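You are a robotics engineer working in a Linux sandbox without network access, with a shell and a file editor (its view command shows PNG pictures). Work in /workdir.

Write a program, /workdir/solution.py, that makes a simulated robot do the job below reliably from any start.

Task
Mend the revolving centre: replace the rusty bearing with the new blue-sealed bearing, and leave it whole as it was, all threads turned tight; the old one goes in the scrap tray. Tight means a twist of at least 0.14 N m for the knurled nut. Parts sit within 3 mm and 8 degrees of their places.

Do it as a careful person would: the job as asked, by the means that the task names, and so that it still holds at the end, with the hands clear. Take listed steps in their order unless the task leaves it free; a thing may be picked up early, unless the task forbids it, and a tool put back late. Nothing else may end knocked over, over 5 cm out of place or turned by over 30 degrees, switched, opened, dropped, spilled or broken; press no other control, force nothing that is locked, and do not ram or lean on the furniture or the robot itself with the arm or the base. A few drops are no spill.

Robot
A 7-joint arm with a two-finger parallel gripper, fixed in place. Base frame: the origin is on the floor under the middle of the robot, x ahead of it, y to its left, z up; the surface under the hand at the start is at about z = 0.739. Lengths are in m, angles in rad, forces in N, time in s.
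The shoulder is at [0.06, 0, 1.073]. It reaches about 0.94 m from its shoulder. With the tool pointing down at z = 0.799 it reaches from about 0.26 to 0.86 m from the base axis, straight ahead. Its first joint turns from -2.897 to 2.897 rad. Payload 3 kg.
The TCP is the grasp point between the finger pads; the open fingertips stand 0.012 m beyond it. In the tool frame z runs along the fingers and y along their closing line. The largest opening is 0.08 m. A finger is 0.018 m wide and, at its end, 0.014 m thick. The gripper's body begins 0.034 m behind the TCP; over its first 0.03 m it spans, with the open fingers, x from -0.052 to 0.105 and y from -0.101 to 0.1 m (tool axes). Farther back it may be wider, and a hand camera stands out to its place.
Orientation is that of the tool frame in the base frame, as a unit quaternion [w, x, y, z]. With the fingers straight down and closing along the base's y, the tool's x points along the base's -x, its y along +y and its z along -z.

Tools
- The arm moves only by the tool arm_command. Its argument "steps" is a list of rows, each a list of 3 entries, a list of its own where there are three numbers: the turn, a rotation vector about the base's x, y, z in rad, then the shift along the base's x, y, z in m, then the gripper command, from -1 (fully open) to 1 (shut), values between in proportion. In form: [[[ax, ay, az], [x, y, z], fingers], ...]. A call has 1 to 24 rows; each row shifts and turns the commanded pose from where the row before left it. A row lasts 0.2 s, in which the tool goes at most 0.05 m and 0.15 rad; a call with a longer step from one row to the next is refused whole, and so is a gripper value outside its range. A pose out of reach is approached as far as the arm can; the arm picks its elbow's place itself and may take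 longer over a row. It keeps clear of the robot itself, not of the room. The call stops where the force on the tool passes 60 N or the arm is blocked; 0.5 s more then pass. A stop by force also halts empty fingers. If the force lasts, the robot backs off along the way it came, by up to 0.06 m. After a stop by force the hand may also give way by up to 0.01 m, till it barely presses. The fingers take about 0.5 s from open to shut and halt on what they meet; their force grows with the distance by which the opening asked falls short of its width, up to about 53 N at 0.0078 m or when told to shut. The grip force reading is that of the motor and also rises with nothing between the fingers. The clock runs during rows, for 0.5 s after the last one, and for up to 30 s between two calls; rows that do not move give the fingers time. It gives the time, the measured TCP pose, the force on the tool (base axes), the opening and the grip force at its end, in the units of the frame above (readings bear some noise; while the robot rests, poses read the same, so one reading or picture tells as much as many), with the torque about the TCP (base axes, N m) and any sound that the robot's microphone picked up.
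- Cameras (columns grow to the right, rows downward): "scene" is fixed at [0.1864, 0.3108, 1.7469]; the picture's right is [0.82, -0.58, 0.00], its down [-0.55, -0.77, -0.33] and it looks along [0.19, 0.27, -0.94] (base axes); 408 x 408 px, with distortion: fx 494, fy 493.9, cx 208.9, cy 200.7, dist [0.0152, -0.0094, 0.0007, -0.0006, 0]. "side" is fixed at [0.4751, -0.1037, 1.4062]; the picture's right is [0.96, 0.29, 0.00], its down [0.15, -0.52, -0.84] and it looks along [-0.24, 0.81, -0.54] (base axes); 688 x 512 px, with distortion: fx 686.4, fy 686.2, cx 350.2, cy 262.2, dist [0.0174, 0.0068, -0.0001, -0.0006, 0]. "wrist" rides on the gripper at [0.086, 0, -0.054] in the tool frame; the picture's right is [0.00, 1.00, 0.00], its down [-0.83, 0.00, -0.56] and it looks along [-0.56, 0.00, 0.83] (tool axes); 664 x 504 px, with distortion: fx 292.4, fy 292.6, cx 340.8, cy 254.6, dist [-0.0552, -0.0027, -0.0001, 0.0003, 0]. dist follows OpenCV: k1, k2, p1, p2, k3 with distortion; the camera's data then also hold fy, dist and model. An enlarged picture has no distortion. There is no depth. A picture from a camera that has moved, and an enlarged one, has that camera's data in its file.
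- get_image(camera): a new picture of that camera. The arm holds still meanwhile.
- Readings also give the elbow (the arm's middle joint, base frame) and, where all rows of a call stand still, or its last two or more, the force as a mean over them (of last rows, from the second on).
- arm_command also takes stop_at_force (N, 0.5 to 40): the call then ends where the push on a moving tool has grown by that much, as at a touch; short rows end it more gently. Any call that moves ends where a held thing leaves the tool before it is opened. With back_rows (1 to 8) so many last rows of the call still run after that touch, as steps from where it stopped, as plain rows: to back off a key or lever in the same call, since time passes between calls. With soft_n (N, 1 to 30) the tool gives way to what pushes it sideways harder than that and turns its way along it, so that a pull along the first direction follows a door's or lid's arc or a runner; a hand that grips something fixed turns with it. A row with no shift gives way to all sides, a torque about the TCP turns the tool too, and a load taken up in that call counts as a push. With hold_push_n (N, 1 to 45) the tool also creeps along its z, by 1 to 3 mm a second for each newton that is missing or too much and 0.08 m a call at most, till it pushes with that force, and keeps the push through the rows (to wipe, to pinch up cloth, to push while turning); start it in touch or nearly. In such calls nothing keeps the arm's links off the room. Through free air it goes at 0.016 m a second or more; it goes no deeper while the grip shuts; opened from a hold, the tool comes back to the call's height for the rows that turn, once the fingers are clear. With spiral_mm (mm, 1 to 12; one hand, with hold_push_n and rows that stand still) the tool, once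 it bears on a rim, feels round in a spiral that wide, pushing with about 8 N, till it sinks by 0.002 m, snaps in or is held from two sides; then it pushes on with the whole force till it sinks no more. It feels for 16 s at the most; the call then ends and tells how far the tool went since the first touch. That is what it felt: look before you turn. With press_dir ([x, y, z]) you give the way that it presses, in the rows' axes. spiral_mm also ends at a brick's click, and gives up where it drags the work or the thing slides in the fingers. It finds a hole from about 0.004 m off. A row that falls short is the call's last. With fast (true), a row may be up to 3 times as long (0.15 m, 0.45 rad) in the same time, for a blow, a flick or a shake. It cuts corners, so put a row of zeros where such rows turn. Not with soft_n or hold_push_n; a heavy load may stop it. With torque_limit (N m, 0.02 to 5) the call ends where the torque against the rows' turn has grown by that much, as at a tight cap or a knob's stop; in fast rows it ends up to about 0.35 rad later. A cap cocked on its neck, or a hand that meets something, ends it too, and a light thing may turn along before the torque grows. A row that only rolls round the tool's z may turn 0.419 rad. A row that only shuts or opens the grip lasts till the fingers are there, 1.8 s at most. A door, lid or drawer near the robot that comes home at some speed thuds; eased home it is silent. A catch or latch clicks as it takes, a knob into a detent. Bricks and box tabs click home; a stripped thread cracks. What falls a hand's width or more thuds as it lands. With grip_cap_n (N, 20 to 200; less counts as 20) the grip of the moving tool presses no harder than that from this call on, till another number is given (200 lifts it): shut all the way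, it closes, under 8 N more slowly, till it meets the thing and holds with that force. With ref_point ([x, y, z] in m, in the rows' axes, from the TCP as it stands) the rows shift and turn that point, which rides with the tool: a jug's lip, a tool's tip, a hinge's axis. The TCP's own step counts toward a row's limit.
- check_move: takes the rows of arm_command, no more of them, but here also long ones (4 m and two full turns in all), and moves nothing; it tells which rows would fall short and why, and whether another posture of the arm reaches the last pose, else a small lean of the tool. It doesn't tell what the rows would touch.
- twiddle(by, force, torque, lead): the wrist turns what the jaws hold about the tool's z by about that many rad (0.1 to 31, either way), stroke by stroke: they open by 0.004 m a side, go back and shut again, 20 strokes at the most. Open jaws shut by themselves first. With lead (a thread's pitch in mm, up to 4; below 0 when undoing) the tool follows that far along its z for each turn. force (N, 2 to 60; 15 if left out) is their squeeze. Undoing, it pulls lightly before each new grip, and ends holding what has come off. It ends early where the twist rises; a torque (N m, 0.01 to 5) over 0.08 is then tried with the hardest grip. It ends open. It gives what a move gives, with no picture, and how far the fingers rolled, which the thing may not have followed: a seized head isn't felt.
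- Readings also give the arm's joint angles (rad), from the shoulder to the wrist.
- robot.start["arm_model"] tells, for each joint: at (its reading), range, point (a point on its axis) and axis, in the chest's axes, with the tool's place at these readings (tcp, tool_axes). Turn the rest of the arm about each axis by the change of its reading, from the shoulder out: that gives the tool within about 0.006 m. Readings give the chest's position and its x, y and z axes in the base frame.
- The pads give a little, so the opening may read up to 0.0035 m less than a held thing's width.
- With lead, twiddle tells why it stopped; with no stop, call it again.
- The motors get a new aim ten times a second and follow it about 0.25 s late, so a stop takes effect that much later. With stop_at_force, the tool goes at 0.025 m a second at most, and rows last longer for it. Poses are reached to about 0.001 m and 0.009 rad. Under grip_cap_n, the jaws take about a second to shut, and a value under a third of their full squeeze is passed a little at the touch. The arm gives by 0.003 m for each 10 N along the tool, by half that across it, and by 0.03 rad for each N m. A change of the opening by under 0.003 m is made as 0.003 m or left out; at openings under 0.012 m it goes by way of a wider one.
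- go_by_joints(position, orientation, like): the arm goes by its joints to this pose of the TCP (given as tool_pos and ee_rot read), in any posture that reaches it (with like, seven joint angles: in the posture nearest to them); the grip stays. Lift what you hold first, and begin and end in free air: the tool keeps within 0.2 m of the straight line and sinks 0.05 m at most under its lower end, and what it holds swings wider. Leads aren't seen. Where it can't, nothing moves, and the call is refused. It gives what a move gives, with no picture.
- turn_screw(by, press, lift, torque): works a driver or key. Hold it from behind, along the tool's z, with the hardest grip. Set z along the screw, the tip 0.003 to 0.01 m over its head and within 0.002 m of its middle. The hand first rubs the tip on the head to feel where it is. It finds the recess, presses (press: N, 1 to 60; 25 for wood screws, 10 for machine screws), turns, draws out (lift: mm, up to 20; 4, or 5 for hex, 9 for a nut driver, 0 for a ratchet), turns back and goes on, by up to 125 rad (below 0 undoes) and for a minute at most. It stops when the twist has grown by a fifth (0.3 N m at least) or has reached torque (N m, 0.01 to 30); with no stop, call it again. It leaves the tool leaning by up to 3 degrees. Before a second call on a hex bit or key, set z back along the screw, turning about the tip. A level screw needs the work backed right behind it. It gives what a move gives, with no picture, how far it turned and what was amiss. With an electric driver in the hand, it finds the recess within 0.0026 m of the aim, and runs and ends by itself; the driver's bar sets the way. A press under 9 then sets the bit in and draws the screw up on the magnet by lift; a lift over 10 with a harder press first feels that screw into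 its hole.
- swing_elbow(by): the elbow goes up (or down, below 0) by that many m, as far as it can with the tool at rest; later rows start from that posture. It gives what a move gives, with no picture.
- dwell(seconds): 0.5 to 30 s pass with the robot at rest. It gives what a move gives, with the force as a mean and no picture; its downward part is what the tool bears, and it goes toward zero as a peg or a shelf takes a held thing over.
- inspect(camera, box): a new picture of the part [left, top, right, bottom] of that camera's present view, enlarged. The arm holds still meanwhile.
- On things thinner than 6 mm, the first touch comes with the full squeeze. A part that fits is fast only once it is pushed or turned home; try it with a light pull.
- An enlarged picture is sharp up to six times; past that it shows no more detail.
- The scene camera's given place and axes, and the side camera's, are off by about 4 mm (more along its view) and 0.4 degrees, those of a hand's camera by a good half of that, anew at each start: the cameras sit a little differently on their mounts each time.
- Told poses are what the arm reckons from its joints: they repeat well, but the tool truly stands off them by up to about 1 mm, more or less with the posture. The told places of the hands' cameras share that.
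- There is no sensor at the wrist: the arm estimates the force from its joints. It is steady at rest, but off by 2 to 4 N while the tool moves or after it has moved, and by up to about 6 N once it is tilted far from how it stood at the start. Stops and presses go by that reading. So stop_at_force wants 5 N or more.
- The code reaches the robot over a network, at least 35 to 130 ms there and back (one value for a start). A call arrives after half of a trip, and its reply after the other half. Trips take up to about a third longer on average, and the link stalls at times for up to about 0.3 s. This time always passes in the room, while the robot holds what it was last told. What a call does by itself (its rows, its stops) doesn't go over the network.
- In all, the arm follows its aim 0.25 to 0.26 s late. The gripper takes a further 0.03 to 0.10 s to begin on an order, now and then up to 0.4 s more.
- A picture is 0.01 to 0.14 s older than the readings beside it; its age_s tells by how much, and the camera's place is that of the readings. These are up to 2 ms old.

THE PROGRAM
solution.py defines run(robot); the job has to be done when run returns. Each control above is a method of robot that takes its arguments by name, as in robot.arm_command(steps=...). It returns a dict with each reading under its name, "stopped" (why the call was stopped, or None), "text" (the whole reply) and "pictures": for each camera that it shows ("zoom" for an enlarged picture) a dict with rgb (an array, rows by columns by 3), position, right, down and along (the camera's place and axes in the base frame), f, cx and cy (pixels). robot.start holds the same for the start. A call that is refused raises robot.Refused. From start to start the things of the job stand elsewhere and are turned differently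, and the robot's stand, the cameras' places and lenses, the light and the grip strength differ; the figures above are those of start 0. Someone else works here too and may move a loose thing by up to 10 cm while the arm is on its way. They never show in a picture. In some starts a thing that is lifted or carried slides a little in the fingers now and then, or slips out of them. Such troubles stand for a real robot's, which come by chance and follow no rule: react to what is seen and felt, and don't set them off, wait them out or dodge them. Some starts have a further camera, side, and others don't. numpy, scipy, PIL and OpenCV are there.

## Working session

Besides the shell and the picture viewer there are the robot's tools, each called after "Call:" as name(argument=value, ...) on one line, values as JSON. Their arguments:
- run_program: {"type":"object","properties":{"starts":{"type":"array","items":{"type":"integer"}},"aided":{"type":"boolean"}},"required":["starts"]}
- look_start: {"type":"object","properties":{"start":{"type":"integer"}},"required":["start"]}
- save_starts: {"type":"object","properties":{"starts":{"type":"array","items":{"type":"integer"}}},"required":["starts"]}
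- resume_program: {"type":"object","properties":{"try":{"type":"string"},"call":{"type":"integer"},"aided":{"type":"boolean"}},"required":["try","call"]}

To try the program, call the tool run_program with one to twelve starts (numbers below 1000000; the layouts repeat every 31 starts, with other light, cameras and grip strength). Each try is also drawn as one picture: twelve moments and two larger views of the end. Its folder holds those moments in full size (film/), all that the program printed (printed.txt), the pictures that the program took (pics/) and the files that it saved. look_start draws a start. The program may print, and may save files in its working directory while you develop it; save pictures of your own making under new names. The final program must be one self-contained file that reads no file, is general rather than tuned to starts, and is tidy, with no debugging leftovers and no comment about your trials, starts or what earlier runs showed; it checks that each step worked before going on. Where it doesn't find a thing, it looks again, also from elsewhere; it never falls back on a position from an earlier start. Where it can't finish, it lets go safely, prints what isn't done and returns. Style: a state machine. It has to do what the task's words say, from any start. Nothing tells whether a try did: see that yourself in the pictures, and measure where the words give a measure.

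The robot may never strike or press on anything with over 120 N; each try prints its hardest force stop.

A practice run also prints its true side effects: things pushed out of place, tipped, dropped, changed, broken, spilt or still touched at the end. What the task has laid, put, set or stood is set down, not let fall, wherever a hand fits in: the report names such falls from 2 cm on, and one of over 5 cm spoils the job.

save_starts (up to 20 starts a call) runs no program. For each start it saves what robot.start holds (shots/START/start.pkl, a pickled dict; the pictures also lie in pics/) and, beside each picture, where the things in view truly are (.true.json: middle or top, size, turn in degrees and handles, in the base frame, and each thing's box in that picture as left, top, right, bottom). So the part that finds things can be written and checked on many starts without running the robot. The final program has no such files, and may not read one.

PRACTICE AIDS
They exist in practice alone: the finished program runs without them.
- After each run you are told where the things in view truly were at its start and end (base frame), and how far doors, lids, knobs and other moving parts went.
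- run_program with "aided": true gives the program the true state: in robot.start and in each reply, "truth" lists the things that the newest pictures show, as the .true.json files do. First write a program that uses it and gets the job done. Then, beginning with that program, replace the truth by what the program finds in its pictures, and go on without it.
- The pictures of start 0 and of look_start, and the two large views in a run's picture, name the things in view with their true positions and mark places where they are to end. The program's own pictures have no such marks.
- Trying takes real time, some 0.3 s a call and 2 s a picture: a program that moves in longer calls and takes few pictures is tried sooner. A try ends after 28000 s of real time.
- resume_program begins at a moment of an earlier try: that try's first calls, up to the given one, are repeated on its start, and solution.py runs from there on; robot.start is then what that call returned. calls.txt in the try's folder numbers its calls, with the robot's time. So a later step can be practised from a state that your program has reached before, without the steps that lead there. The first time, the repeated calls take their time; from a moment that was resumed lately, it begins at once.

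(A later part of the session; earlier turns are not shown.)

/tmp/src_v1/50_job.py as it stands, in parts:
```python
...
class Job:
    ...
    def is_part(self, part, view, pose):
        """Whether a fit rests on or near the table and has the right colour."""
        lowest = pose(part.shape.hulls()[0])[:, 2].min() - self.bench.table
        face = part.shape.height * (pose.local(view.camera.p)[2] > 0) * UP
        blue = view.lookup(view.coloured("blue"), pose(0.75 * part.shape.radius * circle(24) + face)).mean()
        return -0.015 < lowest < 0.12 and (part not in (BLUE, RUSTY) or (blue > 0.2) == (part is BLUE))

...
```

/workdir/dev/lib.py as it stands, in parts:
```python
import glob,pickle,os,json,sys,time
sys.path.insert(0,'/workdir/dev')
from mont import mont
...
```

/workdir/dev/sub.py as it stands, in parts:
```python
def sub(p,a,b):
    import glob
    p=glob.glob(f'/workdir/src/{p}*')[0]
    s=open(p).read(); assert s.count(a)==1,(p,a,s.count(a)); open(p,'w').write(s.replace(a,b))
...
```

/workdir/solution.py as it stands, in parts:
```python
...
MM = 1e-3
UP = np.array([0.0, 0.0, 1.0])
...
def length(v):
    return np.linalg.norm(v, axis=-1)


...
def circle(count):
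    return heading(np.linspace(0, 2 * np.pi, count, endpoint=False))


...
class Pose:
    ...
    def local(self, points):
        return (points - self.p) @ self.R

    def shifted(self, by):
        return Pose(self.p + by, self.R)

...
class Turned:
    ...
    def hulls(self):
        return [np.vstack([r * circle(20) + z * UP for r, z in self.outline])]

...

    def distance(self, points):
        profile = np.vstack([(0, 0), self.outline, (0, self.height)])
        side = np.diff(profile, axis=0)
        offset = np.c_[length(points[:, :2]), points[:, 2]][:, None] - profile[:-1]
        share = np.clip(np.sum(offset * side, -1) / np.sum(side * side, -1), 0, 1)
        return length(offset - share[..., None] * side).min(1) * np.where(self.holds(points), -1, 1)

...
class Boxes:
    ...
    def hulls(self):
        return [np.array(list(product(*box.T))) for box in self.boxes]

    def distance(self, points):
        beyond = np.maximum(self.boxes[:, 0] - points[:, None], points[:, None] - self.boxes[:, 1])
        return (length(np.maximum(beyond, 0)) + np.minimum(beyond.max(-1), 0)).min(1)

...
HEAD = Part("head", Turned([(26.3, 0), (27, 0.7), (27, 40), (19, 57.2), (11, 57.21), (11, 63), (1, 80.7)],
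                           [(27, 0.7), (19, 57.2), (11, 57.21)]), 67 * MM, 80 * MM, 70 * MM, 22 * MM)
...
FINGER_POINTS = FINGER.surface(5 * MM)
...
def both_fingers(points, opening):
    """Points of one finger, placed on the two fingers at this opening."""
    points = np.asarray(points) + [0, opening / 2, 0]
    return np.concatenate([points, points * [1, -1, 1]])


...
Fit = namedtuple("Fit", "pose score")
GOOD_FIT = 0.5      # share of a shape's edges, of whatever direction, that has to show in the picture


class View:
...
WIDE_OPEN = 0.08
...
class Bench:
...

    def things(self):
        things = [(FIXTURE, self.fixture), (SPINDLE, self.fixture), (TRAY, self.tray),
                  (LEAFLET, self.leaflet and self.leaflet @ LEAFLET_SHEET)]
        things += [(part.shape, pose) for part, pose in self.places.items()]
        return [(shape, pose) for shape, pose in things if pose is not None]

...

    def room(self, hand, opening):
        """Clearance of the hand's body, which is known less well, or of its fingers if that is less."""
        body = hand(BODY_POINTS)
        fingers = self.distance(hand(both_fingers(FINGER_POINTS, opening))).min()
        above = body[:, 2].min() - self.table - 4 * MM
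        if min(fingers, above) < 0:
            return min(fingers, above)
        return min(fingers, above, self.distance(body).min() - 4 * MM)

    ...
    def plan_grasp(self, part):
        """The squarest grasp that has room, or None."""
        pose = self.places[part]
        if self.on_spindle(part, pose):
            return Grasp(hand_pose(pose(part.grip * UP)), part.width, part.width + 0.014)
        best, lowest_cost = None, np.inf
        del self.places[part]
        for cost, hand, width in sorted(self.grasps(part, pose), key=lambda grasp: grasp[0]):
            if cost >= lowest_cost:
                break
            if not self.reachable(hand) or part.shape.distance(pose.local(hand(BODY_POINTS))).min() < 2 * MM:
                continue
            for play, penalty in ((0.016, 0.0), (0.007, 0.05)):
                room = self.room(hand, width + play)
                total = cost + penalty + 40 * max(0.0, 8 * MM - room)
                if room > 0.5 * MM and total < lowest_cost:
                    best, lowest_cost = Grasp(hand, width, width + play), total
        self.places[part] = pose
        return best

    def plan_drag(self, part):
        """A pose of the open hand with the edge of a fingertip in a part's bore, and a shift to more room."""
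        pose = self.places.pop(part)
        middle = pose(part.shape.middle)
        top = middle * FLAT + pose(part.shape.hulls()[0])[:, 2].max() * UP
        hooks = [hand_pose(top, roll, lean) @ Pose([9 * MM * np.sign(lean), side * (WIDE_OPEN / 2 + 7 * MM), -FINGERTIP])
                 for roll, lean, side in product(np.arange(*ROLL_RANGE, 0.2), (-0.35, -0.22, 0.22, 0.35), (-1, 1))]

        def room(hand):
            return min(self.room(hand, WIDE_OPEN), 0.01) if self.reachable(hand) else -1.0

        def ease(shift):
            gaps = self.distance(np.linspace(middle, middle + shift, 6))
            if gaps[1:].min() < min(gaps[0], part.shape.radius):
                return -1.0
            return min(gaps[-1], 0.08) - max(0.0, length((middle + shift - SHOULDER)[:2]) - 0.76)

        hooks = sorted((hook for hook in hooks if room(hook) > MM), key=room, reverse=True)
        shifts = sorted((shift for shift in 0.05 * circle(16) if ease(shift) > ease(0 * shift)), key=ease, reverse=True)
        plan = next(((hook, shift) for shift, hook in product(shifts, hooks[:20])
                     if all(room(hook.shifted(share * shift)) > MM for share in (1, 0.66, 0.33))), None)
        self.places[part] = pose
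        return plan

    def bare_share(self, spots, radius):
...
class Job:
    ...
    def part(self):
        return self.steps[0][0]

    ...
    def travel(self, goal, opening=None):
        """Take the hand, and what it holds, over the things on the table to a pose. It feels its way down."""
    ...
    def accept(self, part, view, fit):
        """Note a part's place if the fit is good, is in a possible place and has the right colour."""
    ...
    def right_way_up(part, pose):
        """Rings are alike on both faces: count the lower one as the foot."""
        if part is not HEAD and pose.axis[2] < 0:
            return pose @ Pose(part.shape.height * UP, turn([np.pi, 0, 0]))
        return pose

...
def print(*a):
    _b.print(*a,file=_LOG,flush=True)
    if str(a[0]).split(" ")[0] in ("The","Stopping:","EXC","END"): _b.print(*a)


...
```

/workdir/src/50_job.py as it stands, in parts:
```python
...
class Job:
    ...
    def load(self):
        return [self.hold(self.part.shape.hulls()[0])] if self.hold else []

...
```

```bash
cd /workdir && cat src/50_job.py
```

```text
# --------------------------------------------------------------------------------------------- job

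class Goal(Enum):
    PARKED = "take off the"
    SCRAPPED = "lay in the scrap tray the"
    FITTED = "fit the"


class State(Enum):
    SURVEY = auto()
    LOCATE = auto()
    SEARCH = auto()
    GRIP = auto()
    DRAG = auto()
    UNSCREW = auto()
    PULL_OFF = auto()
    SET_DOWN = auto()
    OFFER_UP = auto()
    PRESS_HOME = auto()
    RUN_DOWN = auto()
    TIGHTEN = auto()
    LET_GO = auto()
    WITHDRAW = auto()
    GIVE_UP = auto()
    DONE = auto()


STEPS = ([(part, Goal.PARKED) for part in (HEAD, NUT, RED, SPACER)] + [(RUSTY, Goal.SCRAPPED)]
         + [(part, Goal.FITTED) for part in (BLUE, SPACER, RED, NUT, HEAD)] + [(RUSTY, Goal.SCRAPPED)])
TRIES_PER_STEP = 20
ROUGH_TABLE = 0.739
# The camera to use; the hand's reach, its angle from the direction of the work, and its roll.
LOOKOUTS = [("wrist", 0.55, -0.1, 0.0), ("wrist", 0.55, 0.3, -0.3), ("scene", 0.45, 0.8, 0.0),
            ("wrist", 0.42, 0.0, 0.0), ("wrist", 0.7, -0.25, 1.3), ("wrist", 0.7, 0.25, -1.3)]
NUT_PITCH = 1 * MM
NUT_TORQUE = 0.3    # N m; twice what is asked, as the arm's estimate is rough
SEATED = 1.3 * MM


class Job:
    """The state machine. Each state is a method that does its work and returns the next state."""

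    def __init__(self, robot):
        self.robot = robot
        self.arm = Arm(robot)
        self.eyes = Eyes(robot, self.arm)
        self.bench = Bench()
        self.steps = list(STEPS)
        self.tries = 0
        self.hold = None        # pose of the held part in the tool frame
        self.last_seen = None   # where the part in work was seen last
        self.unloaded = self.arm.force  # the force reading when nothing pushed on the hand
        self.last_work = None   # the state that had the hand on a part last
        self.laid_down = set()  # the parts that were set down, not let fall
        self.nut_tight = False

    @property
    def part(self):
        return self.steps[0][0]

    @property
    def goal(self):
        return self.steps[0][1]

    def run(self):
        state = State.SURVEY
        while state is not State.DONE:
            try:
                previous, state = state, getattr(self, state.name.lower())()
                if state is State.LET_GO:
                    self.last_work = previous
            except Dropped:
                print(f"The {self.part.name} slipped out of the fingers.")
                self.bench.places[self.part] = self.bench.landing(self.part, self.arm.pose @ self.hold)
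                self.hold, state = None, State.LET_GO
            except Blocked:
                state = State.DONE if state is State.GIVE_UP else State.SEARCH
            except (Failure, self.robot.Refused) as trouble:
                print(f"Stopping: {trouble}")
                state = State.DONE if state is State.GIVE_UP else State.GIVE_UP
        for part, goal in dict.fromkeys(self.steps):
            print(f"Not done: {goal.value} {part.name}.")

    def count_try(self):
        self.tries += 1
        if self.tries > TRIES_PER_STEP:
            raise Failure(f"too many tries with the {self.part.name}")

    # ---- states

    def survey(self):
        """Find the fixture with the head on it, the tray, the leaflet and the new bearing."""
        bench = self.bench
        self.arm.set_jaws(0.05)
        if not any(self.eyes.calibrate() for camera in self.lookouts() if camera == "wrist"):
            raise Failure("the hand camera doesn't see the finger pads")
        self.arm.set_jaws(WIDE_OPEN)
        for camera in self.lookouts():
            view = self.eyes.look(camera=camera)
            bench.fixture = bench.fixture or self.find_fixture(view, camera)
            if bench.fixture is None:
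                continue
            for part in (HEAD, NUT, RED, SPACER, RUSTY):
                bench.places[part] = Pose(bench.fixture.p + part.seat * UP)
            bench.tray = bench.tray or self.find_tray(view)
            bench.leaflet = bench.leaflet or self.find_leaflet(view)
            spots = bench.strays(view)
            if BLUE not in bench.places:
                self.find_lying(BLUE, spots, camera)
            if bench.tray and bench.leaflet and BLUE in bench.places and len(bench.bare_table) >= 2:
                break
        if bench.tray is None:
            raise Failure("the revolving centre or the scrap tray isn't to be seen")
        return State.LOCATE

    def locate(self):
        """Measure where the part in work is, and decide what it needs."""
        part, bench = self.part, self.bench
        self.count_try()
        before = bench.places.get(part)
        pose = self.measure(part)
        if pose is None:
            return State.SEARCH
        height = pose.p[2] - bench.table
        if self.goal is Goal.PARKED:
            done = abs(height) < 3 * MM and pose.tilt < 0.1 and length(pose.p - bench.fixture.p) > 0.12
        elif self.goal is Goal.SCRAPPED:
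            done = part in self.laid_down and self.check_tray() and bench.in_tray(part, pose)
        else:
            done = bench.on_seat(part, pose) and height < part.seat + SEATED
            if part is NUT and bench.on_seat(part, pose) and not (done and self.nut_tight):
                if height < part.seat + SEATED:
                    return State.TIGHTEN
                if self.last_work is not State.RUN_DOWN or before.p[2] - pose.p[2] > 0.5 * MM:
                    return State.RUN_DOWN
        if not done:
            return State.GRIP
        self.steps.pop(0)
        self.tries, self.last_seen = 0, None
        return State.LOCATE if self.steps else State.WITHDRAW

    def search(self):
        """Look over the table, from one place after another, for the part in work and whatever has moved."""
        part, bench = self.part, self.bench
        self.count_try()
        unchecked = [other for other, pose in bench.places.items() if not bench.on_spindle(other, pose)]
        near = bench.fixture.p if self.last_seen is None else self.last_seen
        for camera in self.lookouts():
            view = self.eyes.look(camera=camera)
            if camera == "wrist":
                bench.tray = self.find_tray(view) or bench.tray
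                bench.leaflet = self.find_leaflet(view) or bench.leaflet
            spots = sorted(bench.strays(view), key=lambda spot: length(spot - near))[:8]
            found = (self.hold or part in bench.places or self.find_on_spindle(part, camera)
                     or self.find_lying(part, spots, camera) or self.find_lying(part, bench.nooks(), camera))
            unchecked = [other for other in unchecked
                         if not self.find_lying(other, [bench.places[other](other.shape.middle), *spots], camera)]
            if found:
                return State.SET_DOWN if self.hold else State.LOCATE
        raise Failure(f"the {part.name} isn't to be found")

    def grip(self):
        part, arm, bench = self.part, self.arm, self.bench
        pose, grasp = bench.places[part], bench.plan_grasp(part)
        if grasp is None:
            return State.DRAG
        self.travel(grasp.pose.shifted(0.022 * UP), grasp.opening)
        arm.settle()
        if arm.feel(grasp.pose, 5 * MM) and length(arm.pose.p - grasp.pose.p) > 2.5 * MM:
            self.let_go()
            return State.SEARCH
        self.laid_down.discard(part)
        self.unloaded = arm.force
        if not arm.shut(grasp.width):
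            return State.LET_GO
        self.hold = arm.pose.inverse() @ bench.places.pop(part)
        if not self.measure_hold():
            return State.LET_GO
        if bench.on_spindle(part, pose):
            if part is NUT:
                return State.UNSCREW
            return State.PRESS_HOME if self.goal is Goal.FITTED and bench.on_seat(part, pose) else State.PULL_OFF
        return State.OFFER_UP if self.goal is Goal.FITTED and self.held_square() else State.SET_DOWN

    def drag(self):
        """Draw a part that the fingers can't get round out into the open with one fingertip."""
        part, arm, bench = self.part, self.arm, self.bench
        plan = bench.plan_drag(part)
        if plan is None:
            raise Failure(f"the hand can't get at the {part.name}")
        hook, shift = plan
        self.travel(hook.shifted(0.012 * UP), WIDE_OPEN)
        arm.settle()
        arm.feel(hook.shifted(-4.5 * MM * UP), 2 * MM)
        start = arm.pose
        arm.feel(arm.aim.shifted(shift), 5 * MM, 15)
        bench.places[part] = bench.places[part].shifted((arm.pose.p - start.p) * FLAT)
        return State.LET_GO

    def unscrew(self):
        """Undo the nut stroke by stroke, till it follows a light pull."""
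        arm = self.arm
        for _ in range(16):
            rise = (ROLL_RANGE[1] - roll_of(arm.aim)) / (2 * np.pi) * NUT_PITCH
            arm.roll_to(ROLL_RANGE[1])
            start, before = arm.aim, arm.pose.p[2]
            if self.held_height() > NUT.free - 2.5 * MM:
                arm.move(start.shifted(3.5 * MM * UP))
                if arm.pose.p[2] - before > 2 * MM:
                    return State.PULL_OFF
            arm.jaws, arm.held_width = NUT.width + 0.012, None
            arm.move(start.shifted(rise * UP * (self.held_height() < NUT.free)))
            arm.roll_to(ROLL_RANGE[0])
            if not arm.shut(NUT.width):
                break
        return State.LET_GO

    def pull_off(self):
        part, arm = self.part, self.arm
        if part is not NUT and not self.work_along(part.free):
            return State.LET_GO
        if arm.feel(arm.aim.shifted((self.over_spindle() - self.held_height()) * UP), 5 * MM, 15):
            return State.LET_GO
        return State.SET_DOWN

    def set_down(self):
        """Rest the held part in the tray if it belongs there, else on a free place of the table."""
        part, arm, bench = self.part, self.arm, self.bench
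        for _ in range(3):
            hand = self.plan_set_down()
            self.travel(hand.shifted((0.04 if part is RUSTY else 0.012) * UP))
            tray = bench.tray
            if part is not RUSTY or self.check_tray() and length(bench.tray.p - tray.p) < 0.012:
                break
        before = (arm.pose @ self.hold)(part.shape.hulls()[0])[:, 2].min()
        self.measure_hold()
        sunk = before - (arm.pose @ self.hold)(part.shape.hulls()[0])[:, 2].min()
        rest = hand.shifted((sunk - 1.5 * MM) * UP)
        for _ in range(2):
            arm.feel(rest)
            if arm.pose.p[2] - rest.p[2] < 6 * MM:
                self.laid_down.add(part)
                return State.LET_GO
        return State.SEARCH

    def offer_up(self):
        """Bring the held part over the spindle, line it up, and lower it to the start of its seat."""
        part, arm = self.part, self.arm
        self.travel(self.lined_up(self.over_spindle()))
        if not (self.measure_hold() and self.held_square()):
            return State.SET_DOWN
        arm.move(self.lined_up(self.over_spindle() - 2 * MM))
        arm.settle()
        self.unloaded = arm.force
        arm.feel(self.lined_up(part.free - (1.5 * MM if part is NUT else 0)), 1.5 * MM if part is NUT else 3 * MM, 7)
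        return State.LET_GO if part is NUT else State.PRESS_HOME

    def press_home(self):
        self.work_along(self.part.seat)
        return State.LET_GO

    def run_down(self):
        """Spin the nut down its thread with a light grip, to a little short of its seat."""
        arm, bench = self.arm, self.bench
        height = bench.places[NUT].p[2] - bench.table
        arm.set_jaws(NUT.width + 0.012)
        self.hold = Pose(NUT.grip * UP, turn([0, np.pi, 0]))
        while height > NUT.seat + 0.35 * NUT_PITCH:
            stroke = min(np.ptp(ROLL_RANGE), ((height - NUT.seat) / NUT_PITCH - 0.25) * 2 * np.pi)
            arm.roll_to(ROLL_RANGE[1])
            arm.move(hand_pose(bench.fixture.p + (height + NUT.grip) * UP, ROLL_RANGE[1]))
            if not arm.shut(NUT.width, 5 * MM):
                break
            arm.move(arm.aim.shifted(-MM * UP))
            arm.roll_to(ROLL_RANGE[1] - stroke)
            arm.set_jaws(NUT.width + 0.012)
            height -= stroke / (2 * np.pi) * NUT_PITCH
        arm.roll_to(0.0)
        return State.LET_GO

    def tighten(self):
        """Turn the nut home, then try with a new grip whether it really holds the twist."""
        arm = self.arm
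        arm.set_jaws(NUT.width + 0.008)
        arm.move(hand_pose(self.bench.fixture.p + (NUT.seat + NUT.grip + MM) * UP, roll_of(arm.aim)))
        arm.settle()
        told = arm.twiddle(by=3 * np.pi, force=30, torque=NUT_TORQUE, lead=NUT_PITCH / MM)
        self.nut_tight = False
        if "rose to the torque" in told and arm.shut(NUT.width):
            further = [arm.aim.turned(turn(-0.01 * k * UP), arm.aim.p) for k in range(1, 21)]
            self.nut_tight = "torque grew" in (arm.follow(further, torque_limit=NUT_TORQUE) or "")
        arm.set_jaws(NUT.width + 0.012)
        arm.roll_to(0.0)
        return State.LET_GO

    def let_go(self):
        """Take the load off the hand, open it and draw it straight up."""
        arm = self.arm
        if self.hold:
            arm.move(arm.pose)
            self.bench.places[self.part] = arm.pose @ self.hold
        self.hold = None
        arm.set_jaws(min(WIDE_OPEN, max(arm.opening, self.part.width) + 0.01))
        arm.move(arm.aim.shifted(0.025 * UP))
        return State.LOCATE

    def withdraw(self):
        next(self.lookouts())
        print("The revolving centre is mended.")
        return State.DONE

    def give_up(self):
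        """Rest what the hand holds on whatever is under it, let go and draw back."""
        arm = self.arm
        arm.held_width = None
        if self.hold:
            arm.feel(arm.aim.shifted(-self.held_height() * UP))
            self.let_go()
        next(self.lookouts())
        return State.DONE

    # ---- moving

    def travel(self, goal, opening=None):
        """Take the hand, and what it holds, over the things on the table to a pose. It feels its way down."""
        arm, bench = self.arm, self.bench
        arm.jaws = opening or arm.jaws
        *way, over, _ = bench.way(arm.aim, goal, opening or arm.opening, self.load())
        low = goal.raised_to(min(over.p[2], bench.table + OVER_PARTS))
        stopped = arm.move(*way, over, low) or low.p[2] > goal.p[2] and arm.feel(goal, 5 * MM, 12)
        if stopped == "out of reach":
            bench.too_far.append(goal)
        if stopped:
            raise Blocked

    def lookouts(self):
        """Stand the arm so that a camera has the table in view, and name it; in one way after another."""
        arm, bench = self.arm, self.bench
        scene = View(self.eyes.lenses["scene"])
        middle = azimuth(bench.fixture.p if bench.fixture else scene.on_level(scene.middle, ROUGH_TABLE))
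        for camera, reach, aside, roll in LOOKOUTS:
            hand = hand_pose(SHOULDER + reach * heading(middle + aside) - 0.015 * UP, roll)
            if bench.fixture and arm.pose.p[2] < hand.p[2] - 0.03:
                arm.move(*bench.way(arm.aim, hand, arm.opening, self.load()))
            arm.go_by_joints(hand)
            yield camera

    def load(self):
        return [self.hold(self.part.shape.hulls()[0])] if self.hold else []

    def held_height(self):
        return (self.arm.pose @ self.hold).p[2] - self.bench.table

    def held_square(self):
        """Whether the part sits in the hand as it must to go onto the spindle."""
        return self.hold.tilt < 0.07 and abs(self.hold.p[0]) < 5 * MM and abs(self.hold.p[2] - self.part.grip) < 5 * MM

    def over_spindle(self):
        """Height at which the foot of the held part is clear of the spindle and what is on it."""
        return (NUT.seat + NUT.shape.height if self.part is HEAD else SPINDLE.height) + 7 * MM

    def lined_up(self, height):
        """The pose of the hand that has the held part upright on the spindle's axis, at this height."""
        hand = hand_pose(self.bench.fixture.p)
        hand = hand.turned(swing((hand @ self.hold).axis, UP), hand.p)
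        return hand.shifted(self.bench.fixture.p + height * UP - (hand @ self.hold).p)

    def work_along(self, height):
        """Ease the held part up or down its seat. Twisting it to and fro keeps the force low."""
        arm = self.arm
        way = 1 if height > self.part.seat else -1
        marks = [self.held_height()]
        for _ in range(40):
            load = arm.force - self.unloaded
            against, left = -way * load[2], way * (height - marks[-1])
            if left < 0.7 * MM and (way > 0 or against > 9):
                return True
            if left < -1.5 * MM or len(marks) > 5 and way * (marks[-1] - marks[-6]) < MM:
                break
            step = np.clip((16 - against) * 0.3 * MM, 0, 4 * MM)
            give = 0.08 * MM * (load - np.clip(load, -4, 4)) * FLAT
            twist = turn((-0.55 if roll_of(arm.aim) > 0.2 else 0.55) * UP)
            swerve = arm.pose.turned(twist, (arm.pose @ self.hold).p).p - arm.pose.p
            goal = Pose(arm.aim.p + swerve + give + way * step * UP, twist @ arm.aim.R)
            if arm.follow(between(arm.aim, goal, 0.01)):
                break
            marks.append(self.held_height())
        return False

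    # ---- looking

    def find_fixture(self, view, camera):
        """The green thing that has the head standing on it."""
        green = view.coloured("green")
        spots = view.blobs(green, ROUGH_TABLE + 0.015, 0.07, 0.2)
        for spot in sorted(spots, key=lambda spot: length(spot - SHOULDER))[:3]:
            guesses = [Pose(spot - 0.015 * UP, turn(yaw * UP)) for yaw in np.arange(0, np.pi, 0.25)]
            covers = [hull + HEAD.seat * UP for hull in HEAD.shape.hulls()]
            rough = match_colour(view, green, FIXTURE.hulls()[:2], guesses, covers)
            if rough.score < 0.55:
                continue
            head = Pose(rough.pose.p + HEAD.seat * UP)
            close = self.eyes.look(head(HEAD.shape.middle), 0.06, camera)
            fit = match(HEAD.shape, close, [head], grid(0.02, 0.02, 0.018), [0.01] * 3 + [0] * 3)
            if fit.score > 0.5:
                found = Pose(fit.pose.p - HEAD.seat * UP, rough.pose.R)
                return Pose(found.p, match_colour(view, green, FIXTURE.hulls()[:2], [found], covers).pose.R)
        return None

    def find_tray(self, view):
        red = view.coloured("red")
        spots = view.blobs(red, self.bench.table + 0.03, 0.1, 0.3)
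        for _ in range(2):
            guesses = [Pose(spot * FLAT + self.bench.table * UP, turn(yaw * UP))
                       for spot, yaw in product(spots, np.arange(0, np.pi, 0.25))]
            fit = match_colour(view, red, [TRAY_HULL], guesses)
            spots = [fit.pose.p] if fit.pose else []
        return fit.pose if fit.score > 0.65 else None

    def find_leaflet(self, view):
        """The leaflet, which faces the robot more or less, is known by its green drawings."""
        green, middle = view.coloured("green"), LEAFLET_GREENS[0].mean(0)
        guesses = [Pose(spot, turn((azimuth(spot) - yaw) * UP)) @ Pose(-middle) for yaw in np.arange(0.3, 2.8, 0.07)
                   for spot in view.blobs(green, self.bench.table + middle[2], 0.07, 0.2)
                   if 0.09 < length(spot - self.bench.fixture.p) < 0.38]
        fit = match_colour(view, green, LEAFLET_GREENS, guesses, [LEAFLET_DISC])
        return fit.pose if fit.score > 0.5 else None

    def check_tray(self):
        """Find the tray again from where the hand is."""
        tray = self.find_tray(self.eyes.look())
        self.bench.tray = tray or self.bench.tray
        return tray is not None

    def find_lying(self, part, spots, camera):
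        """Look closely at one spot after another for a part that may lie in any way."""
        shape = part.shape
        poses = [Pose(np.zeros(3), swing(UP, axis)) @ Pose(-shape.middle) for axis in leaning_axes(part, 90)]
        levels = [self.bench.table - pose(shape.hulls()[0])[:, 2].min() for pose in poses]
        for spot in spots:
            if self.eyes.box(camera, spot, shape.size):
                view = self.eyes.look(spot, shape.size + 0.022, camera)
                guesses = [pose.shifted(view.on_level(view.project(spot), z)) for pose, z in zip(poses, levels)]
                if self.accept(part, view, match(shape, view, guesses, grid(0.024, 0.024, 0), LOOSE)):
                    return True
        return False

    def find_on_spindle(self, part, camera):
        """Look for a part anywhere along the spindle, square or askew."""
        shape, half = part.shape, (NUT.seat + NUT.shape.height - part.seat) / 2
        middle = self.bench.fixture.p + (part.seat + half) * UP + shape.middle
        view = self.eyes.look(middle, shape.size + half + 0.005, camera)
        guesses = [Pose(middle, swing(UP, axis)) @ Pose(-shape.middle) for axis in leaning_axes(part, 15)]
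        return self.accept(part, view, match(shape.on_shaft(), view, guesses, grid(0.006, 0.006, half), LOOSE))

    def accept(self, part, view, fit):
        """Note a part's place if the fit is good, is in a possible place and has the right colour."""
        shape, pose, bench = part.shape, fit.pose, self.bench
        face = shape.height * (pose.local(view.camera.p)[2] > 0) * UP
        blue = view.lookup(view.coloured("blue"), pose(0.75 * shape.radius * circle(24) + face)).mean()
        good = fit.score > GOOD_FIT and bench.possible(part, pose) and (blue > 0.2) == (part is BLUE)
        if good:
            bench.places[part] = self.right_way_up(part, pose)
        return good

    @staticmethod
    def right_way_up(part, pose):
        """Rings are alike on both faces: count the lower one as the foot."""
        if part is not HEAD and pose.axis[2] < 0:
            return pose @ Pose(part.shape.height * UP, turn([np.pi, 0, 0]))
        return pose

    def measure(self, part):
        """Go near to where the part should be and measure its pose. Forgets its place if it isn't there."""
        arm, bench = self.arm, self.bench
        pose = bench.places.get(part)
        if pose is None:
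            return None
        self.last_seen = pose.p
        shape, shifts, slack = part.shape, grid(0.015, 0.015, 0.009), [0.01] * 3 + [0.1, 0.1, 0]
        lying = Pose(pose(shape.middle) * FLAT + bench.table * UP)
        guesses, first_look = [pose, lying], False
        if bench.on_spindle(part, pose):
            first_look = self.tries == 1 and self.goal is not Goal.FITTED
            guesses, shape = [Pose(bench.fixture.p * FLAT + pose.p[2] * UP)], shape.on_shaft()
            slack = [0.01] * 3 + [0.0 if first_look else 0.01] * 2 + [0]
        for hand in list(bench.viewpoints(part, pose, 0.0)):
            arm.jaws = WIDE_OPEN
            self.travel(hand)
            view = self.eyes.look(pose(shape.middle), shape.size + 0.012)
            fit = match(shape, view, guesses, shifts, slack)
            if fit.score > GOOD_FIT and self.is_part(part, view, fit.pose):
                bench.places[part] = self.right_way_up(part, fit.pose)
                if first_look:
                    error = fit.pose.p - part.seat * UP - bench.fixture.p
                    trust = np.ones(3) if part is HEAD else np.array([0.6, 0.6, 0.0 if part is NUT else 0.6])
                    bench.fixture = bench.fixture.shifted(trust * error)
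                return bench.places[part]
            if fit.score < 0.3:
                break
        del bench.places[part]
        return None

    def measure_hold(self):
        """Measure how the part sits between the fingers."""
        shape, held = self.part.shape, self.arm.pose @ self.hold
        if self.bench.on_spindle(self.part, held):
            shape = shape.on_shaft()
        view = self.eyes.look(held(shape.middle), shape.size + 0.008)
        pitch = np.arctan2(self.hold.axis[0], self.hold.axis[2])
        square = Pose(self.hold.p * [1, 0, 1], turn([0, pitch, 0]))
        guesses = [view.tool @ square.turned(turn([0, by, 0]), 8 * MM * UP) for by in np.arange(-4, 5) * 0.07]
        fit = match(shape, view, guesses, grid(0.009, 0, 0.009, MM) @ view.tool.R.T, [0.01, 3e-4, 0.01, 0.003, 0.1, 0])
        if fit.score > GOOD_FIT:
            self.hold = view.tool.inverse() @ fit.pose
        return fit.score > GOOD_FIT

    def plan_set_down(self):
        arm, bench = self.arm, self.bench
        if self.part is RUSTY:
            spots = bench.tray(np.array(sorted(grid(0.024, 0.012, 0, 0.012), key=length)) + TRAY_FLOOR * UP)
        else:
            spots = bench.parking_spots(self.part, arm.pose.p)[:30:3]
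        hand = bench.plan_set_down(self.part, self.hold, arm.opening + 0.012, spots, roll_of(arm.aim))
        if hand is None:
            raise Failure(f"there is no room to set the {self.part.name} down")
        return hand


def run(robot):
    Job(robot).run()
```

```bash
cd /workdir && cat dev/build.sh dev/sub.py dev/lg.sh dev/seq.sh dev/twist.py dev/drop.py; ls dev; cat dev/debug.py 2>/dev/null | head -150
```

```text
#!/bin/sh
# usage: build.sh final | dbg [verbose 0/1] [extra file]
cd /workdir; cat src/*.py > solution.py
if [ "$1" != final ]; then
  printf '\n\nimport builtins as _b\n_LOG=open("log.txt","w")\ndef print(*a):\n    _b.print(*a,file=_LOG,flush=True)\n    if str(a[0]).split(" ")[0] in ("The","Stopping:","EXC","END"): _b.print(*a)\n' >> solution.py
  sed "s/= VERBOSE/= ${2:-1}/" dev/dbg.py >> solution.py; [ -n "$3" ] && cat "$3" >> solution.py
fi
python3 -m py_compile solution.py && wc -l solution.py
def sub(p,a,b):
    import glob
    p=glob.glob(f'/workdir/src/{p}*')[0]
    s=open(p).read(); assert s.count(a)==1,(p,a,s.count(a)); open(p,'w').write(s.replace(a,b))
def cut(p,a,z,b):
    """replace from a up to (not including) z"""
    import glob
    p=glob.glob(f'/workdir/src/{p}*')[0]
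    s=open(p).read(); assert s.count(a)==1,(p,a,s.count(a)); i=s.index(a); j=s.index(z,i+1) if z else len(s); open(p,'w').write(s[:i]+b+s[j:])
#!/bin/sh
# lg.sh rundir from to
sed -n "${2:-1},${3:-\$}p" /workdir/runs/$1/log.txt | sed 's/ j \[[^]]*\]//; s/arm_com/ac/; s/  */ /g; s/\[ /[/g; s/ cpu.[0-9.]*//' | cut -c1-${W:-190}
#!/bin/sh
for r in /workdir/runs/$1*; do printf "%s: " $(basename $r); grep -v '^ ' $r/log.txt | awk '/slipped/{printf "<<SLIP>> "; next} /^[A-Z_]+ t=/{printf "%s:%s ", $1,substr($5,1,3)}' | sed 's/LOCATE:... //g; s/LET_GO:... //g; s/SURVEY:hea //; s/GRIP:\(...\) PULL_OFF:... SET_DOWN:... /-\1 /g; s/GRIP:knu UNSCREW:knu PULL_OFF:knu SET_DOWN:knu/-knu/; s/GRIP:\(...\) OFFER_UP:... PRESS_HOME:... /+\1 /g; s/GRIP:knu OFFER_UP:knu RUN_DOWN:knu TIGHTEN:knu/+knu/; s/END:.*//; s/WITHDRAW:.*/OK/'; echo; done


_tight = Job.tighten
def _tight2(s):
    r = _tight(s); a = s.arm
    if s.nut_tight and a.shut(NUT.width):
        a.follow([a.aim.turned(turn(-0.015 * k * UP), a.aim.p) for k in range(1, 9)])
        t1 = s.robot.dwell(seconds=0.5)['torque'][2]; y1 = s.eyes.look() and _G['T']['knurled nut']['yaw']
        a.set_jaws(NUT.width + 0.012); print('The residual twist %.2f' % (t1 - s.robot.dwell(seconds=0.5)['torque'][2]), 'yaw', y1)
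    return r
Job.tighten = _tight2
_tw = Arm.twiddle
def _tw2(s, **o):
    r = _tw(s, **o); _G['job'].eyes.look(); print('The yaw after twiddle', _G['T']['knurled nut']['yaw']); return r
Arm.twiddle = _tw2


# ---- development: deliberate drops
import random as _rnd
_follow = Arm.follow
_D = dict(left=None, n=0, rng=None, per={})
def _follow2(s, poses, **o):
    j = _G['job']
    if _D['rng'] is None: _D['rng'] = _rnd.Random(str(s.robot.start['tool_pos']) + 'SEED')
    st = [f.name for f in _tb.extract_stack()]
    if s.held_width and j.hold and ('travel' in st or 'pull_off' in st and 'feel' in st) and len(poses) > 3 and j.part.name.split()[0] in WHICH:
        key = (j.part.name, j.goal)
        if not _D['per'].get(key) and _D['rng'].random() < (PROB if 'move' in st else PROB * 0.2):
            _D['per'][key] = 1
            k = _D['rng'].randint(1, min(len(poses), 20) - 2); rows = []
            for i, p in enumerate(poses[:k + 3]):
                rows.append([turn_vector(p.R @ s.aim.R.T).round(6).tolist(), (p.p - s.aim.p).round(6).tolist(), 1 - 2 * float(s.jaws if i < k else s.held_width + 0.008) / WIDE_OPEN]); s.aim = p
            s.read(s.robot.arm_command(steps=rows)); s.aim = s.pose; s.held_width = None
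            raise Dropped
    return _follow(s, poses, **o)
Arm.follow = _follow2
base.py
build.sh
cal19.pkl
dbg.py
drop.py
e1.py
e10.py
e11.py
e12.py
e13.py
e14.py
e15.py
e2.py
e3.py
e4.py
e5.py
e6.py
e7.py
e8.py
e9.py
lg.sh
lib.py
mont.py
pad19.pkl
seq.sh
sub.py
tools.py
twist.py
```

```bash
cd /workdir && cat dev/dbg.py && cat > /tmp/ed.py <<'EOF'
import sys; sys.path.insert(0,'/workdir/dev')
from sub import *
sub('40','    def room(self','''    def possible(self, part, pose):
        """Whether a part can rest like this: on the spindle, on the table or against a thing, but not in one."""
        middle = pose(part.shape.middle)
        lowest = pose(part.shape.hulls()[0])[:, 2].min() - self.table
        if length((middle - self.fixture.p)[:2]) < 0.015:
            return part.seat - 0.015 < lowest < 0.13
        gap = self.distance(middle[None], but=part)[0]
        return gap > 0 and (abs(lowest) < 0.015 or 0 < lowest < 0.06 and gap < part.shape.size + 0.005)

    def room(self''')
sub('40','''    def things(self):
''','''    def things(self, but=None):
''')
sub('40','for part, pose in self.places.items()]\n        return [(shape','for part, pose in self.places.items() if part is not but]\n        return [(shape')
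sub('40','''    def distance(self, points):
        """Distance of each point from the nearest thing."""
        return np.min([shape.distance(pose.local(points)) for shape, pose in self.things()], 0)''','''    def distance(self, points, but=None):
        """Distance of each point from the nearest thing, one part left aside."""
        return np.min([shape.distance(pose.local(points)) for shape, pose in self.things(but)], 0)''')
sub('40','''    def room(self, hand, opening):''','''    def room(self, hand, opening, but=None):''')
sub('40','''self.distance(hand(both_fingers(FINGER_POINTS, opening))).min()''','''self.distance(hand(both_fingers(FINGER_POINTS, opening)), but).min()''')
sub('40','''self.distance(body).min() - 4 * MM''','''self.distance(body, but).min() - 4 * MM''')
sub('40','''        del self.places[part]
        for cost''','''        for cost''')
sub('40','''self.room(hand, width + play)''','''self.room(hand, width + play, part)''')
sub('40','''        self.places[part] = pose
        return best''','''        return best''')
sub('40','pose = self.places.pop(part)','pose = self.places[part]')
sub('40','min(self.room(hand, WIDE_OPEN), 0.01)','min(self.room(hand, WIDE_OPEN, part), 0.01)')
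sub('40','self.distance(np.linspace(middle, middle + shift, 6))','self.distance(np.linspace(middle, middle + shift, 6), part)')
sub('40','''        plan = next(((hook, shift) for shift, hook in product(shifts, hooks[:20])
                     if all(room(hook.shifted(share * shift)) > MM for share in (1, 0.66, 0.33))), None)
        self.places[part] = pose
        return plan
''','''        return next(((hook, shift) for shift, hook in product(shifts, hooks[:20])
                     if all(room(hook.shifted(share * shift)) > MM for share in (1, 0.66, 0.33))), None)
''')
sub('20','''that has to show in the picture
''','''that has to show in the picture
LOOSE = [0.01, 0.01, 0.01, 0.2, 0.2, 0.0]   # slack of a fit that may slide and tilt
''')
sub('50','''class Job:
''','''def leaning_axes(part, most):
    """Directions that a part's axis may have, up to so many degrees from the vertical."""
    tilts = np.radians([tilt for tilt in (15, 30, 50, 70, 90) if tilt <= most])
    count = 72 if part is HEAD else 30
    return np.vstack([UP, *(np.cos(t) * UP + np.sin(t) * circle(int(np.sin(t) * count) + 2) for t in tilts)])


class Job:
''')
sub('50','''        arm, bench = self.arm, self.bench
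        pose = bench.places.get(part)
''','''        bench = self.bench
        pose = bench.places.get(part)
''')
sub('50','''            arm.jaws = WIDE_OPEN
            self.travel(hand)
''','''            self.travel(hand, WIDE_OPEN)
''')
sub('50','''            if fit.score > GOOD_FIT and self.is_part(part, view, fit.pose):
                bench.places[part] = self.right_way_up(part, fit.pose)
''','''            if self.accept(part, view, fit):
''')
sub('50','fit.score < 0.3:','fit.score < 0.25:')
EOF
python3 /tmp/ed.py && dev/build.sh dbg 1 dev/twist.py && python3 -m pyflakes solution.py 2>&1 | head
```

```text
# ======================================================================= development only
import pickle as _pk, time as _time, traceback as _tb
np.set_printoptions(precision=1, suppress=True, linewidth=200)
_G = dict(n=0, T={}, t=0.0, job=None, calls=0)
_NAMES = {'head': 'centre head', 'spacer': 'bearing spacer'}
_VERBOSE = VERBOSE
class _Spy:
    def __init__(s, r): s.r = r; s.start = r.start; s.Refused = r.Refused; s.note(r.start)
    def note(s, rep):
        for t in rep.get('truth') or []: _G['T'][t['name']] = dict(t, at=rep.get('t', _G['t']))
        _G['t'] = rep.get('t', _G['t'])
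    def __getattr__(s, k):
        def f(**kw):
            rep = getattr(s.r, k)(**kw); s.note(rep); _G['calls'] += 1
            if k == 'inspect': _G['pic'] = rep['pictures']['zoom']; return rep
            ex = [x for x in rep['text'].split('\n') if x.split(':')[0] not in ('t','tool_pos','ee_rot','force','torque','opening','grasp_force','joint angles','elbow','chest position','chest axes','mean force',"joints allow a turn about the tool's z of")]
            if 'tool_pos' in rep and (ex or _VERBOSE):
                j = _G['job']; O = j.bench.fixture.p if j and j.bench.fixture else 0
                print('     .', _G['calls'], k[:7], len(kw.get('steps', [])), 't%.1f' % rep['t'], (np.array(rep['tool_pos']) - O) * 1e3, 'lag', (j.arm.aim.p - rep['tool_pos']) * 1e3, 'F', np.array(rep['force']), 'Tz %.2f' % rep['torque'][2], 'o%.1f g%.0f' % (rep['opening'] * 1e3, rep['grasp_force']), 'j', np.array(rep['joint angles']), ' | '.join(ex).replace("the force on the tool changed by as much as was asked; the commanded pose now lies on the row's line, as far along as the tool got", 'TOUCH'))
            return rep
        return f
def _truth(part):
    t = _G['T'].get(_NAMES.get(part.name, part.name)); j = _G['job']
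    return '' if not t or not j.bench.fixture else f"true {(np.array(t['centre']) - j.bench.fixture.p) * 1e3} tilt {t['tilt']} @{t['at']:.0f}"
_look = Eyes.look
def _look2(s, point=None, radius=None, camera='wrist'):
    v = _look(s, point, radius, camera); _G['n'] += 1; v.n = _G['n']; b = _G['job'].bench
    P = lambda p: p and (p.p, p.R)
    d = dict(_G['pic']); d['rgb'] = cv2.imencode('.jpg', np.asarray(d['rgb'])[:, :, ::-1], [1, 97])[1]
    _pk.dump(dict(pic=d, camera=P(v.camera), tool=P(v.tool), hidden=np.packbits(v.hidden), T=dict(_G['T']), cam=camera, wide=point is None, opening=s.arm.opening, fixture=P(b.fixture), tray=P(b.tray), leaflet=P(b.leaflet), places={k.name: P(p) for k, p in b.places.items()}, part=_G['job'].steps and _G['job'].part.name), open(f'v{v.n:03d}.pkl', 'wb'))
    return v
Eyes.look = _look2
_match = match
def match(shape, view, guesses, shifts, slack):
    t = _time.process_time(); f = _match(shape, view, guesses, shifts, slack); j = _G['job']
    O = j.bench.fixture.p if j.bench.fixture else 0
    im = (np.sqrt(view.rgb[:, :, ::-1]) * 16).astype(np.uint8).copy()
    for p in view.trace(shape, f.pose)[1]: cv2.circle(im, tuple(np.round(p).astype(int).tolist()), 1, (0, 255, 0), -1)
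    cv2.putText(im, '%.2f' % f.score, (560, 30), 0, 1, (0, 255, 255), 2); cv2.imwrite(f'f{view.n:03d}.jpg', im)
    mid = f.pose(getattr(shape, 'middle', np.zeros(3)))
    print(f'   fit v{view.n} {_tb.extract_stack()[-2].name} {f.score:.2f} mid', (mid - O) * 1e3, 'tilt %.1f' % np.degrees(f.pose.tilt), 'tool', view.tool.local(f.pose.p) * 1e3 if view.tool else '', _truth(j.part), 'cpu %.1f' % (_time.process_time() - t))
    return f
_mc = match_colour
def match_colour(view, *a, **k):
    f = _mc(view, *a, **k); n = _tb.extract_stack()[-2].name
    t = _G['T'].get(dict(find_tray='scrap tray', find_leaflet='centre leaflet', find_fixture='centre head').get(n))
    print(f'   col v{view.n} {n} {f.score:.2f}', f.pose and (f.pose(np.array([0, .0965 * (n == 'find_leaflet'), 0])) * 1e3, round(np.degrees(np.arctan2(f.pose.R[1, 0], f.pose.R[0, 0])))), t and (t['centre'], t['yaw']))
    return f
for _s in State:
    if _s is not State.DONE:
        def _w(fn, name):
            def g(self):
                print(f"{name} t={_G['t']:.0f} c={_G['calls']} cpu={_time.process_time():.0f}", self.steps and (self.part.name + ' ' + self.goal.name + ' ' + _truth(self.part)))
                return fn(self)
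            return g
        setattr(Job, _s.name.lower(), _w(getattr(Job, _s.name.lower()), _s.name))
def run(robot):
    j = _G['job'] = Job(_Spy(robot))
    try: j.run()
    except Exception: print('EXC', _tb.format_exc())
    print('END t=%.0f' % _G['t'], 'left', len(j.steps), 'fixture', j.bench.fixture and j.bench.fixture.p * 1e3)
    for p in (HEAD, NUT, RED, SPACER, BLUE, RUSTY): print('  ', p.name, _truth(p))
1469 solution.py
python3.13: No module named pyflakes
```

```bash
cd /workdir && sed -i 's/return gap > 0 and (abs(lowest)/return gap > -5 * MM and (abs(lowest)/' src/40_bench.py && dev/build.sh dbg 1 dev/twist.py
```

```text
1469 solution.py
```

Call:
run_program(starts=[17,13,2], aided=true)

```text
start 17: the program ran to its end; ended at 599 s after 409 calls; force stops 0; side effects: none; picture: runs/023_start17/film.png
truly, at the start (base frame, m): blue-sealed bearing middle [0.139, 0.841, 0.739], turned -137.0 degrees; centre head middle [0.107, 0.774, 0.84], turned -32.0 degrees; scrap top [0.383, 0.65, 0.739], turned -32.0 degrees
truly, at the end (base frame, m): blue-sealed bearing middle [0.108, 0.774, 0.806], turned -177.0 degrees; centre head middle [0.108, 0.774, 0.84], turned 30.0 degrees; rusty bearing middle [0.384, 0.651, 0.745], turned -27.0 degrees; scrap top [0.383, 0.65, 0.739], turned -32.0 degrees; scrap tray middle [0.383, 0.65, 0.75], turned -32.0 degrees
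The rusty bearing slipped out of the fingers.
The yaw after twiddle -169.0
The residual twist 0.84 yaw -171.0
The revolving centre is mended.
END t=599 left 0 fixture [107.3 773.5 732.9]

start 13: the program ran to its end; ended at 1 s after 3 calls; force stops 0; side effects: none; picture: runs/023_start13/film.png
truly, at the start (base frame, m): blue-sealed bearing middle [0.215, 0.596, 0.742], turned 13.0 degrees; centre head middle [0.054, 0.706, 0.843], turned -8.0 degrees; scrap top [0.357, 0.706, 0.742], turned -8.0 degrees
truly, at the end (base frame, m): blue-sealed bearing middle [0.215, 0.596, 0.742], turned 13.0 degrees; centre head middle [0.054, 0.706, 0.843], turned -8.0 degrees; scrap top [0.357, 0.706, 0.742], turned -8.0 degrees
Stopping: it found no way there; nothing moved
Stopping: it found no way there; nothing moved
END t=1 left 11 fixture None

start 2: the program ran to its end; ended at 609 s after 391 calls; force stops 0; side effects: none; picture: runs/023_start2/film.png
truly, at the start (base frame, m): blue-sealed bearing middle [0.499, 0.701, 0.745], turned -61.0 degrees; centre head middle [0.486, 0.581, 0.847], turned -56.0 degrees; scrap top [0.688, 0.356, 0.745], turned -56.0 degrees
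truly, at the end (base frame, m): blue-sealed bearing middle [0.486, 0.581, 0.812], turned -64.0 degrees; centre head middle [0.486, 0.581, 0.847], turned 7.0 degrees; rusty bearing middle [0.69, 0.356, 0.751], turned -49.0 degrees; scrap top [0.688, 0.356, 0.745], turned -56.0 degrees; scrap tray middle [0.688, 0.356, 0.757], turned -56.0 degrees
The yaw after twiddle 79.0
The residual twist 0.23 yaw 79.0
The revolving centre is mended.
END t=609 left 0 fixture [485.8 580.7 739.7]
```

```bash
cd /workdir && dev/seq.sh 023; cat runs/023_start13/log.txt; python3 - <<'EOF'
import pickle,numpy as np
np.set_printoptions(precision=2,suppress=True,linewidth=200)
for s in range(31):
    d=pickle.load(open(f'shots/{s}/start.pkl','rb'))
    print(s,np.array(d['tool_pos']),np.array(d['ee_rot']),np.array(d['joint angles']))
print([ (j['range']) for j in d['arm_model']['joints']] if 'joints' in d['arm_model'] else d['arm_model'])
EOF
```

```text
023_start13: GIVE_UP:hea 
023_start17: -hea -knu -red -spa -rus <<SLIP>> SEARCH:rus GRIP:rus SET_DOWN:rus GRIP:blu DRAG:blu GRIP:blu SET_DOWN:blu +blu +spa +red +knu +hea OK
023_start2: -hea -knu -red -spa -rus GRIP:blu SET_DOWN:blu +blu +spa +red +knu +hea OK
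SURVEY t=0 c=0 cpu=0 head PARKED 
     . 1 arm_com 1 t1.0 [-167.3  345.  1123.5] lag [0.2 0.  0. ] F [ 0.1 -0.1 -0.2] Tz -0.04 o50.0 g0 j [ 1.1 -0.8  0.9  2.4  0.6  1.4  1.6] 
Stopping: it found no way there; nothing moved
GIVE_UP t=1 c=1 cpu=0 head PARKED 
Stopping: it found no way there; nothing moved
Not done: take off the head.
Not done: take off the knurled nut.
Not done: take off the red-sealed bearing.
Not done: take off the spacer.
Not done: lay in the scrap tray the rusty bearing.
Not done: fit the blue-sealed bearing.
Not done: fit the spacer.
Not done: fit the red-sealed bearing.
Not done: fit the knurled nut.
Not done: fit the head.
END t=1 left 11 fixture None
   head 
   knurled nut 
   red-sealed bearing 
   spacer 
   blue-sealed bearing 
   rusty bearing 
0 [-0.02  0.48  1.09] [0. 0. 1. 0.] [ 0.63 -0.37  1.01  2.21  0.34  1.15  1.47]
1 [0.11 0.51 1.08] [0. 0. 1. 0.] [ 1.34 -0.11  0.12  2.17  0.02  1.08  1.46]
2 [0.37 0.06 1.17] [0. 0. 1. 0.] [ 0.19 -0.79 -0.01  2.52 -0.01  1.41  0.19]
3 [0.46 0.03 1.09] [ 0. -0.  1.  0.] [ 0.07 -0.45  0.02  2.48  0.01  1.11  0.08]
4 [0.42 0.13 1.14] [0. 0. 1. 0.] [ 0.29 -0.56  0.04  2.44  0.02  1.25  0.32]
5 [0.49 0.2  1.07] [0. 0. 1. 0.] [ 0.44 -0.23  0.01  2.32  0.    1.05  0.45]
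6 [0.34 0.24 1.14] [0. 0. 1. 0.] [ 0.74 -0.6  -0.03  2.47 -0.02  1.27  0.72]
7 [0.29 0.39 1.15] [0. 0. 1. 0.] [ 1.02 -0.34  0.02  2.23  0.01  1.24  1.04]
8 [0.16 0.45 1.15] [-0.  0.  1.  0.] [ 1.31 -0.32  0.03  2.21  0.01  1.25  1.33]
9 [0.17 0.49 1.14] [0. 0. 1. 0.] [ 1.35 -0.17  0.01  2.08  0.    1.23  1.36]
10 [0.4  0.1  1.13] [ 0. -0.  1.  0.] [ 0.25 -0.65  0.03  2.52  0.02  1.27  0.26]
11 [0.17 0.34 1.11] [0. 0. 1. 0.] [ 1.24 -0.62  0.01  2.57  0.01  1.2   1.25]
12 [0.12 0.36 1.1 ] [-0.  0.  1.  0.] [ 1.37 -0.59  0.02  2.56  0.02  1.18  1.38]
13 [-0.17  0.34  1.12] [0. 0. 1. 0.] [ 1.06 -0.77  0.88  2.35  0.58  1.38  1.65]
14 [0.4  0.09 1.12] [ 0. -0.  1.  0.] [ 0.21 -0.65  0.03  2.55  0.02  1.25  0.23]
15 [0.38 0.27 1.09] [0. 0. 1. 0.] [ 0.69 -0.41  0.01  2.45  0.01  1.1   0.7 ]
16 [ 0.4  -0.28  1.09] [0. 0. 1. 0.] [ 0.15 -0.49 -0.76  2.38 -0.36  1.15 -0.4 ]
17 [-0.04  0.42  1.1 ] [ 0.  0.  1. -0.] [ 1.1  -0.47  0.63  2.37  0.29  1.18  1.56]
18 [ 0.43 -0.03  1.07] [0. 0. 1. 0.] [-0.06 -0.55 -0.02  2.6  -0.01  1.08 -0.07]
19 [0.36 0.43 1.06] [0. 0. 1. 0.] [ 0.95 -0.07  0.01  2.16  0.    1.04  0.95]
20 [-0.07  0.48  1.13] [-0.  0.  1.  0.] [ 0.84 -0.32  0.9   2.12  0.26  1.24  1.63]
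21 [0.39 0.14 1.07] [0. 0. 1. 0.] [ 0.46 -0.61 -0.06  2.65 -0.04  1.1   0.43]
22 [0.4  0.11 1.14] [0. 0. 1. 0.] [ 0.27 -0.64  0.04  2.5   0.02  1.28  0.29]
23 [0.32 0.46 1.1 ] [0. 0. 1. 0.] [ 1.03 -0.08  0.03  2.09  0.    1.13  1.06]
24 [0.48 0.22 1.16] [ 0.  0.  1. -0.] [ 0.46 -0.27  0.02  2.12  0.01  1.29  0.48]
25 [0.4  0.09 1.09] [0. 0. 1. 0.] [ 0.23 -0.63  0.02  2.62  0.01  1.15  0.24]
26 [0.09 0.52 1.14] [0. 0. 1. 0.] [ 1.25 -0.12  0.25  2.03  0.03  1.23  1.48]
27 [0.42 0.06 1.11] [0. 0. 1. 0.] [ 0.15 -0.59  0.01  2.53  0.01  1.19  0.15]
28 [0.17 0.36 1.08] [0. 0. 1. 0.] [ 1.26 -0.56  0.01  2.58  0.01  1.11  1.27]
29 [0.23 0.43 1.07] [0. 0. 1. 0.] [ 1.18 -0.23  0.01  2.33  0.    1.05  1.19]
30 [-0.03  0.45  1.12] [0. 0. 1. 0.] [ 0.89 -0.44  0.78  2.25  0.32  1.23  1.5 ]
{'at': [0.88436, -0.43633, 0.78034, 2.25095, 0.32132, 1.22854, 1.5043], 'range': [[-2.86234, 2.86234], [-1.72788, 1.72788], [-2.86234, 2.86234], [0.10472, 3.03687], [-2.86234, 2.86234], [-0.57596, 3.12414], [-3.64774, 2.07694]], 'point': [[0.06, 0.0, 0.0], [0.06, 0.0, 0.0], [-0.0246, -0.1033, 0.2864], [-0.0359, -0.0254, 0.3112], [-0.036, 0.3634, 0.2557], [-0.036, 0.3634, 0.2557], [-0.0301, 0.4511, 0.1486]], 'axis': [[0.0, 0.0, 1.0], [-0.7735, 0.6337, 0.0], [-0.2678, -0.3269, 0.9063], [-0.9538, -0.0428, -0.2973], [0.0627, 0.9396, -0.3365], [-0.9978, 0.0667, 0.0002], [-0.0002, -0.0008, -1.0]], 'slides': [False, False, False, False, False, False, False], 'tcp': [-0.0302, 0.451, 0.0486], 'tool_axes': [[-1.0, 0.0002, 0.0002], [0.0002, 1.0, -0.0008], [-0.0002, -0.0008, -1.0]]}
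```

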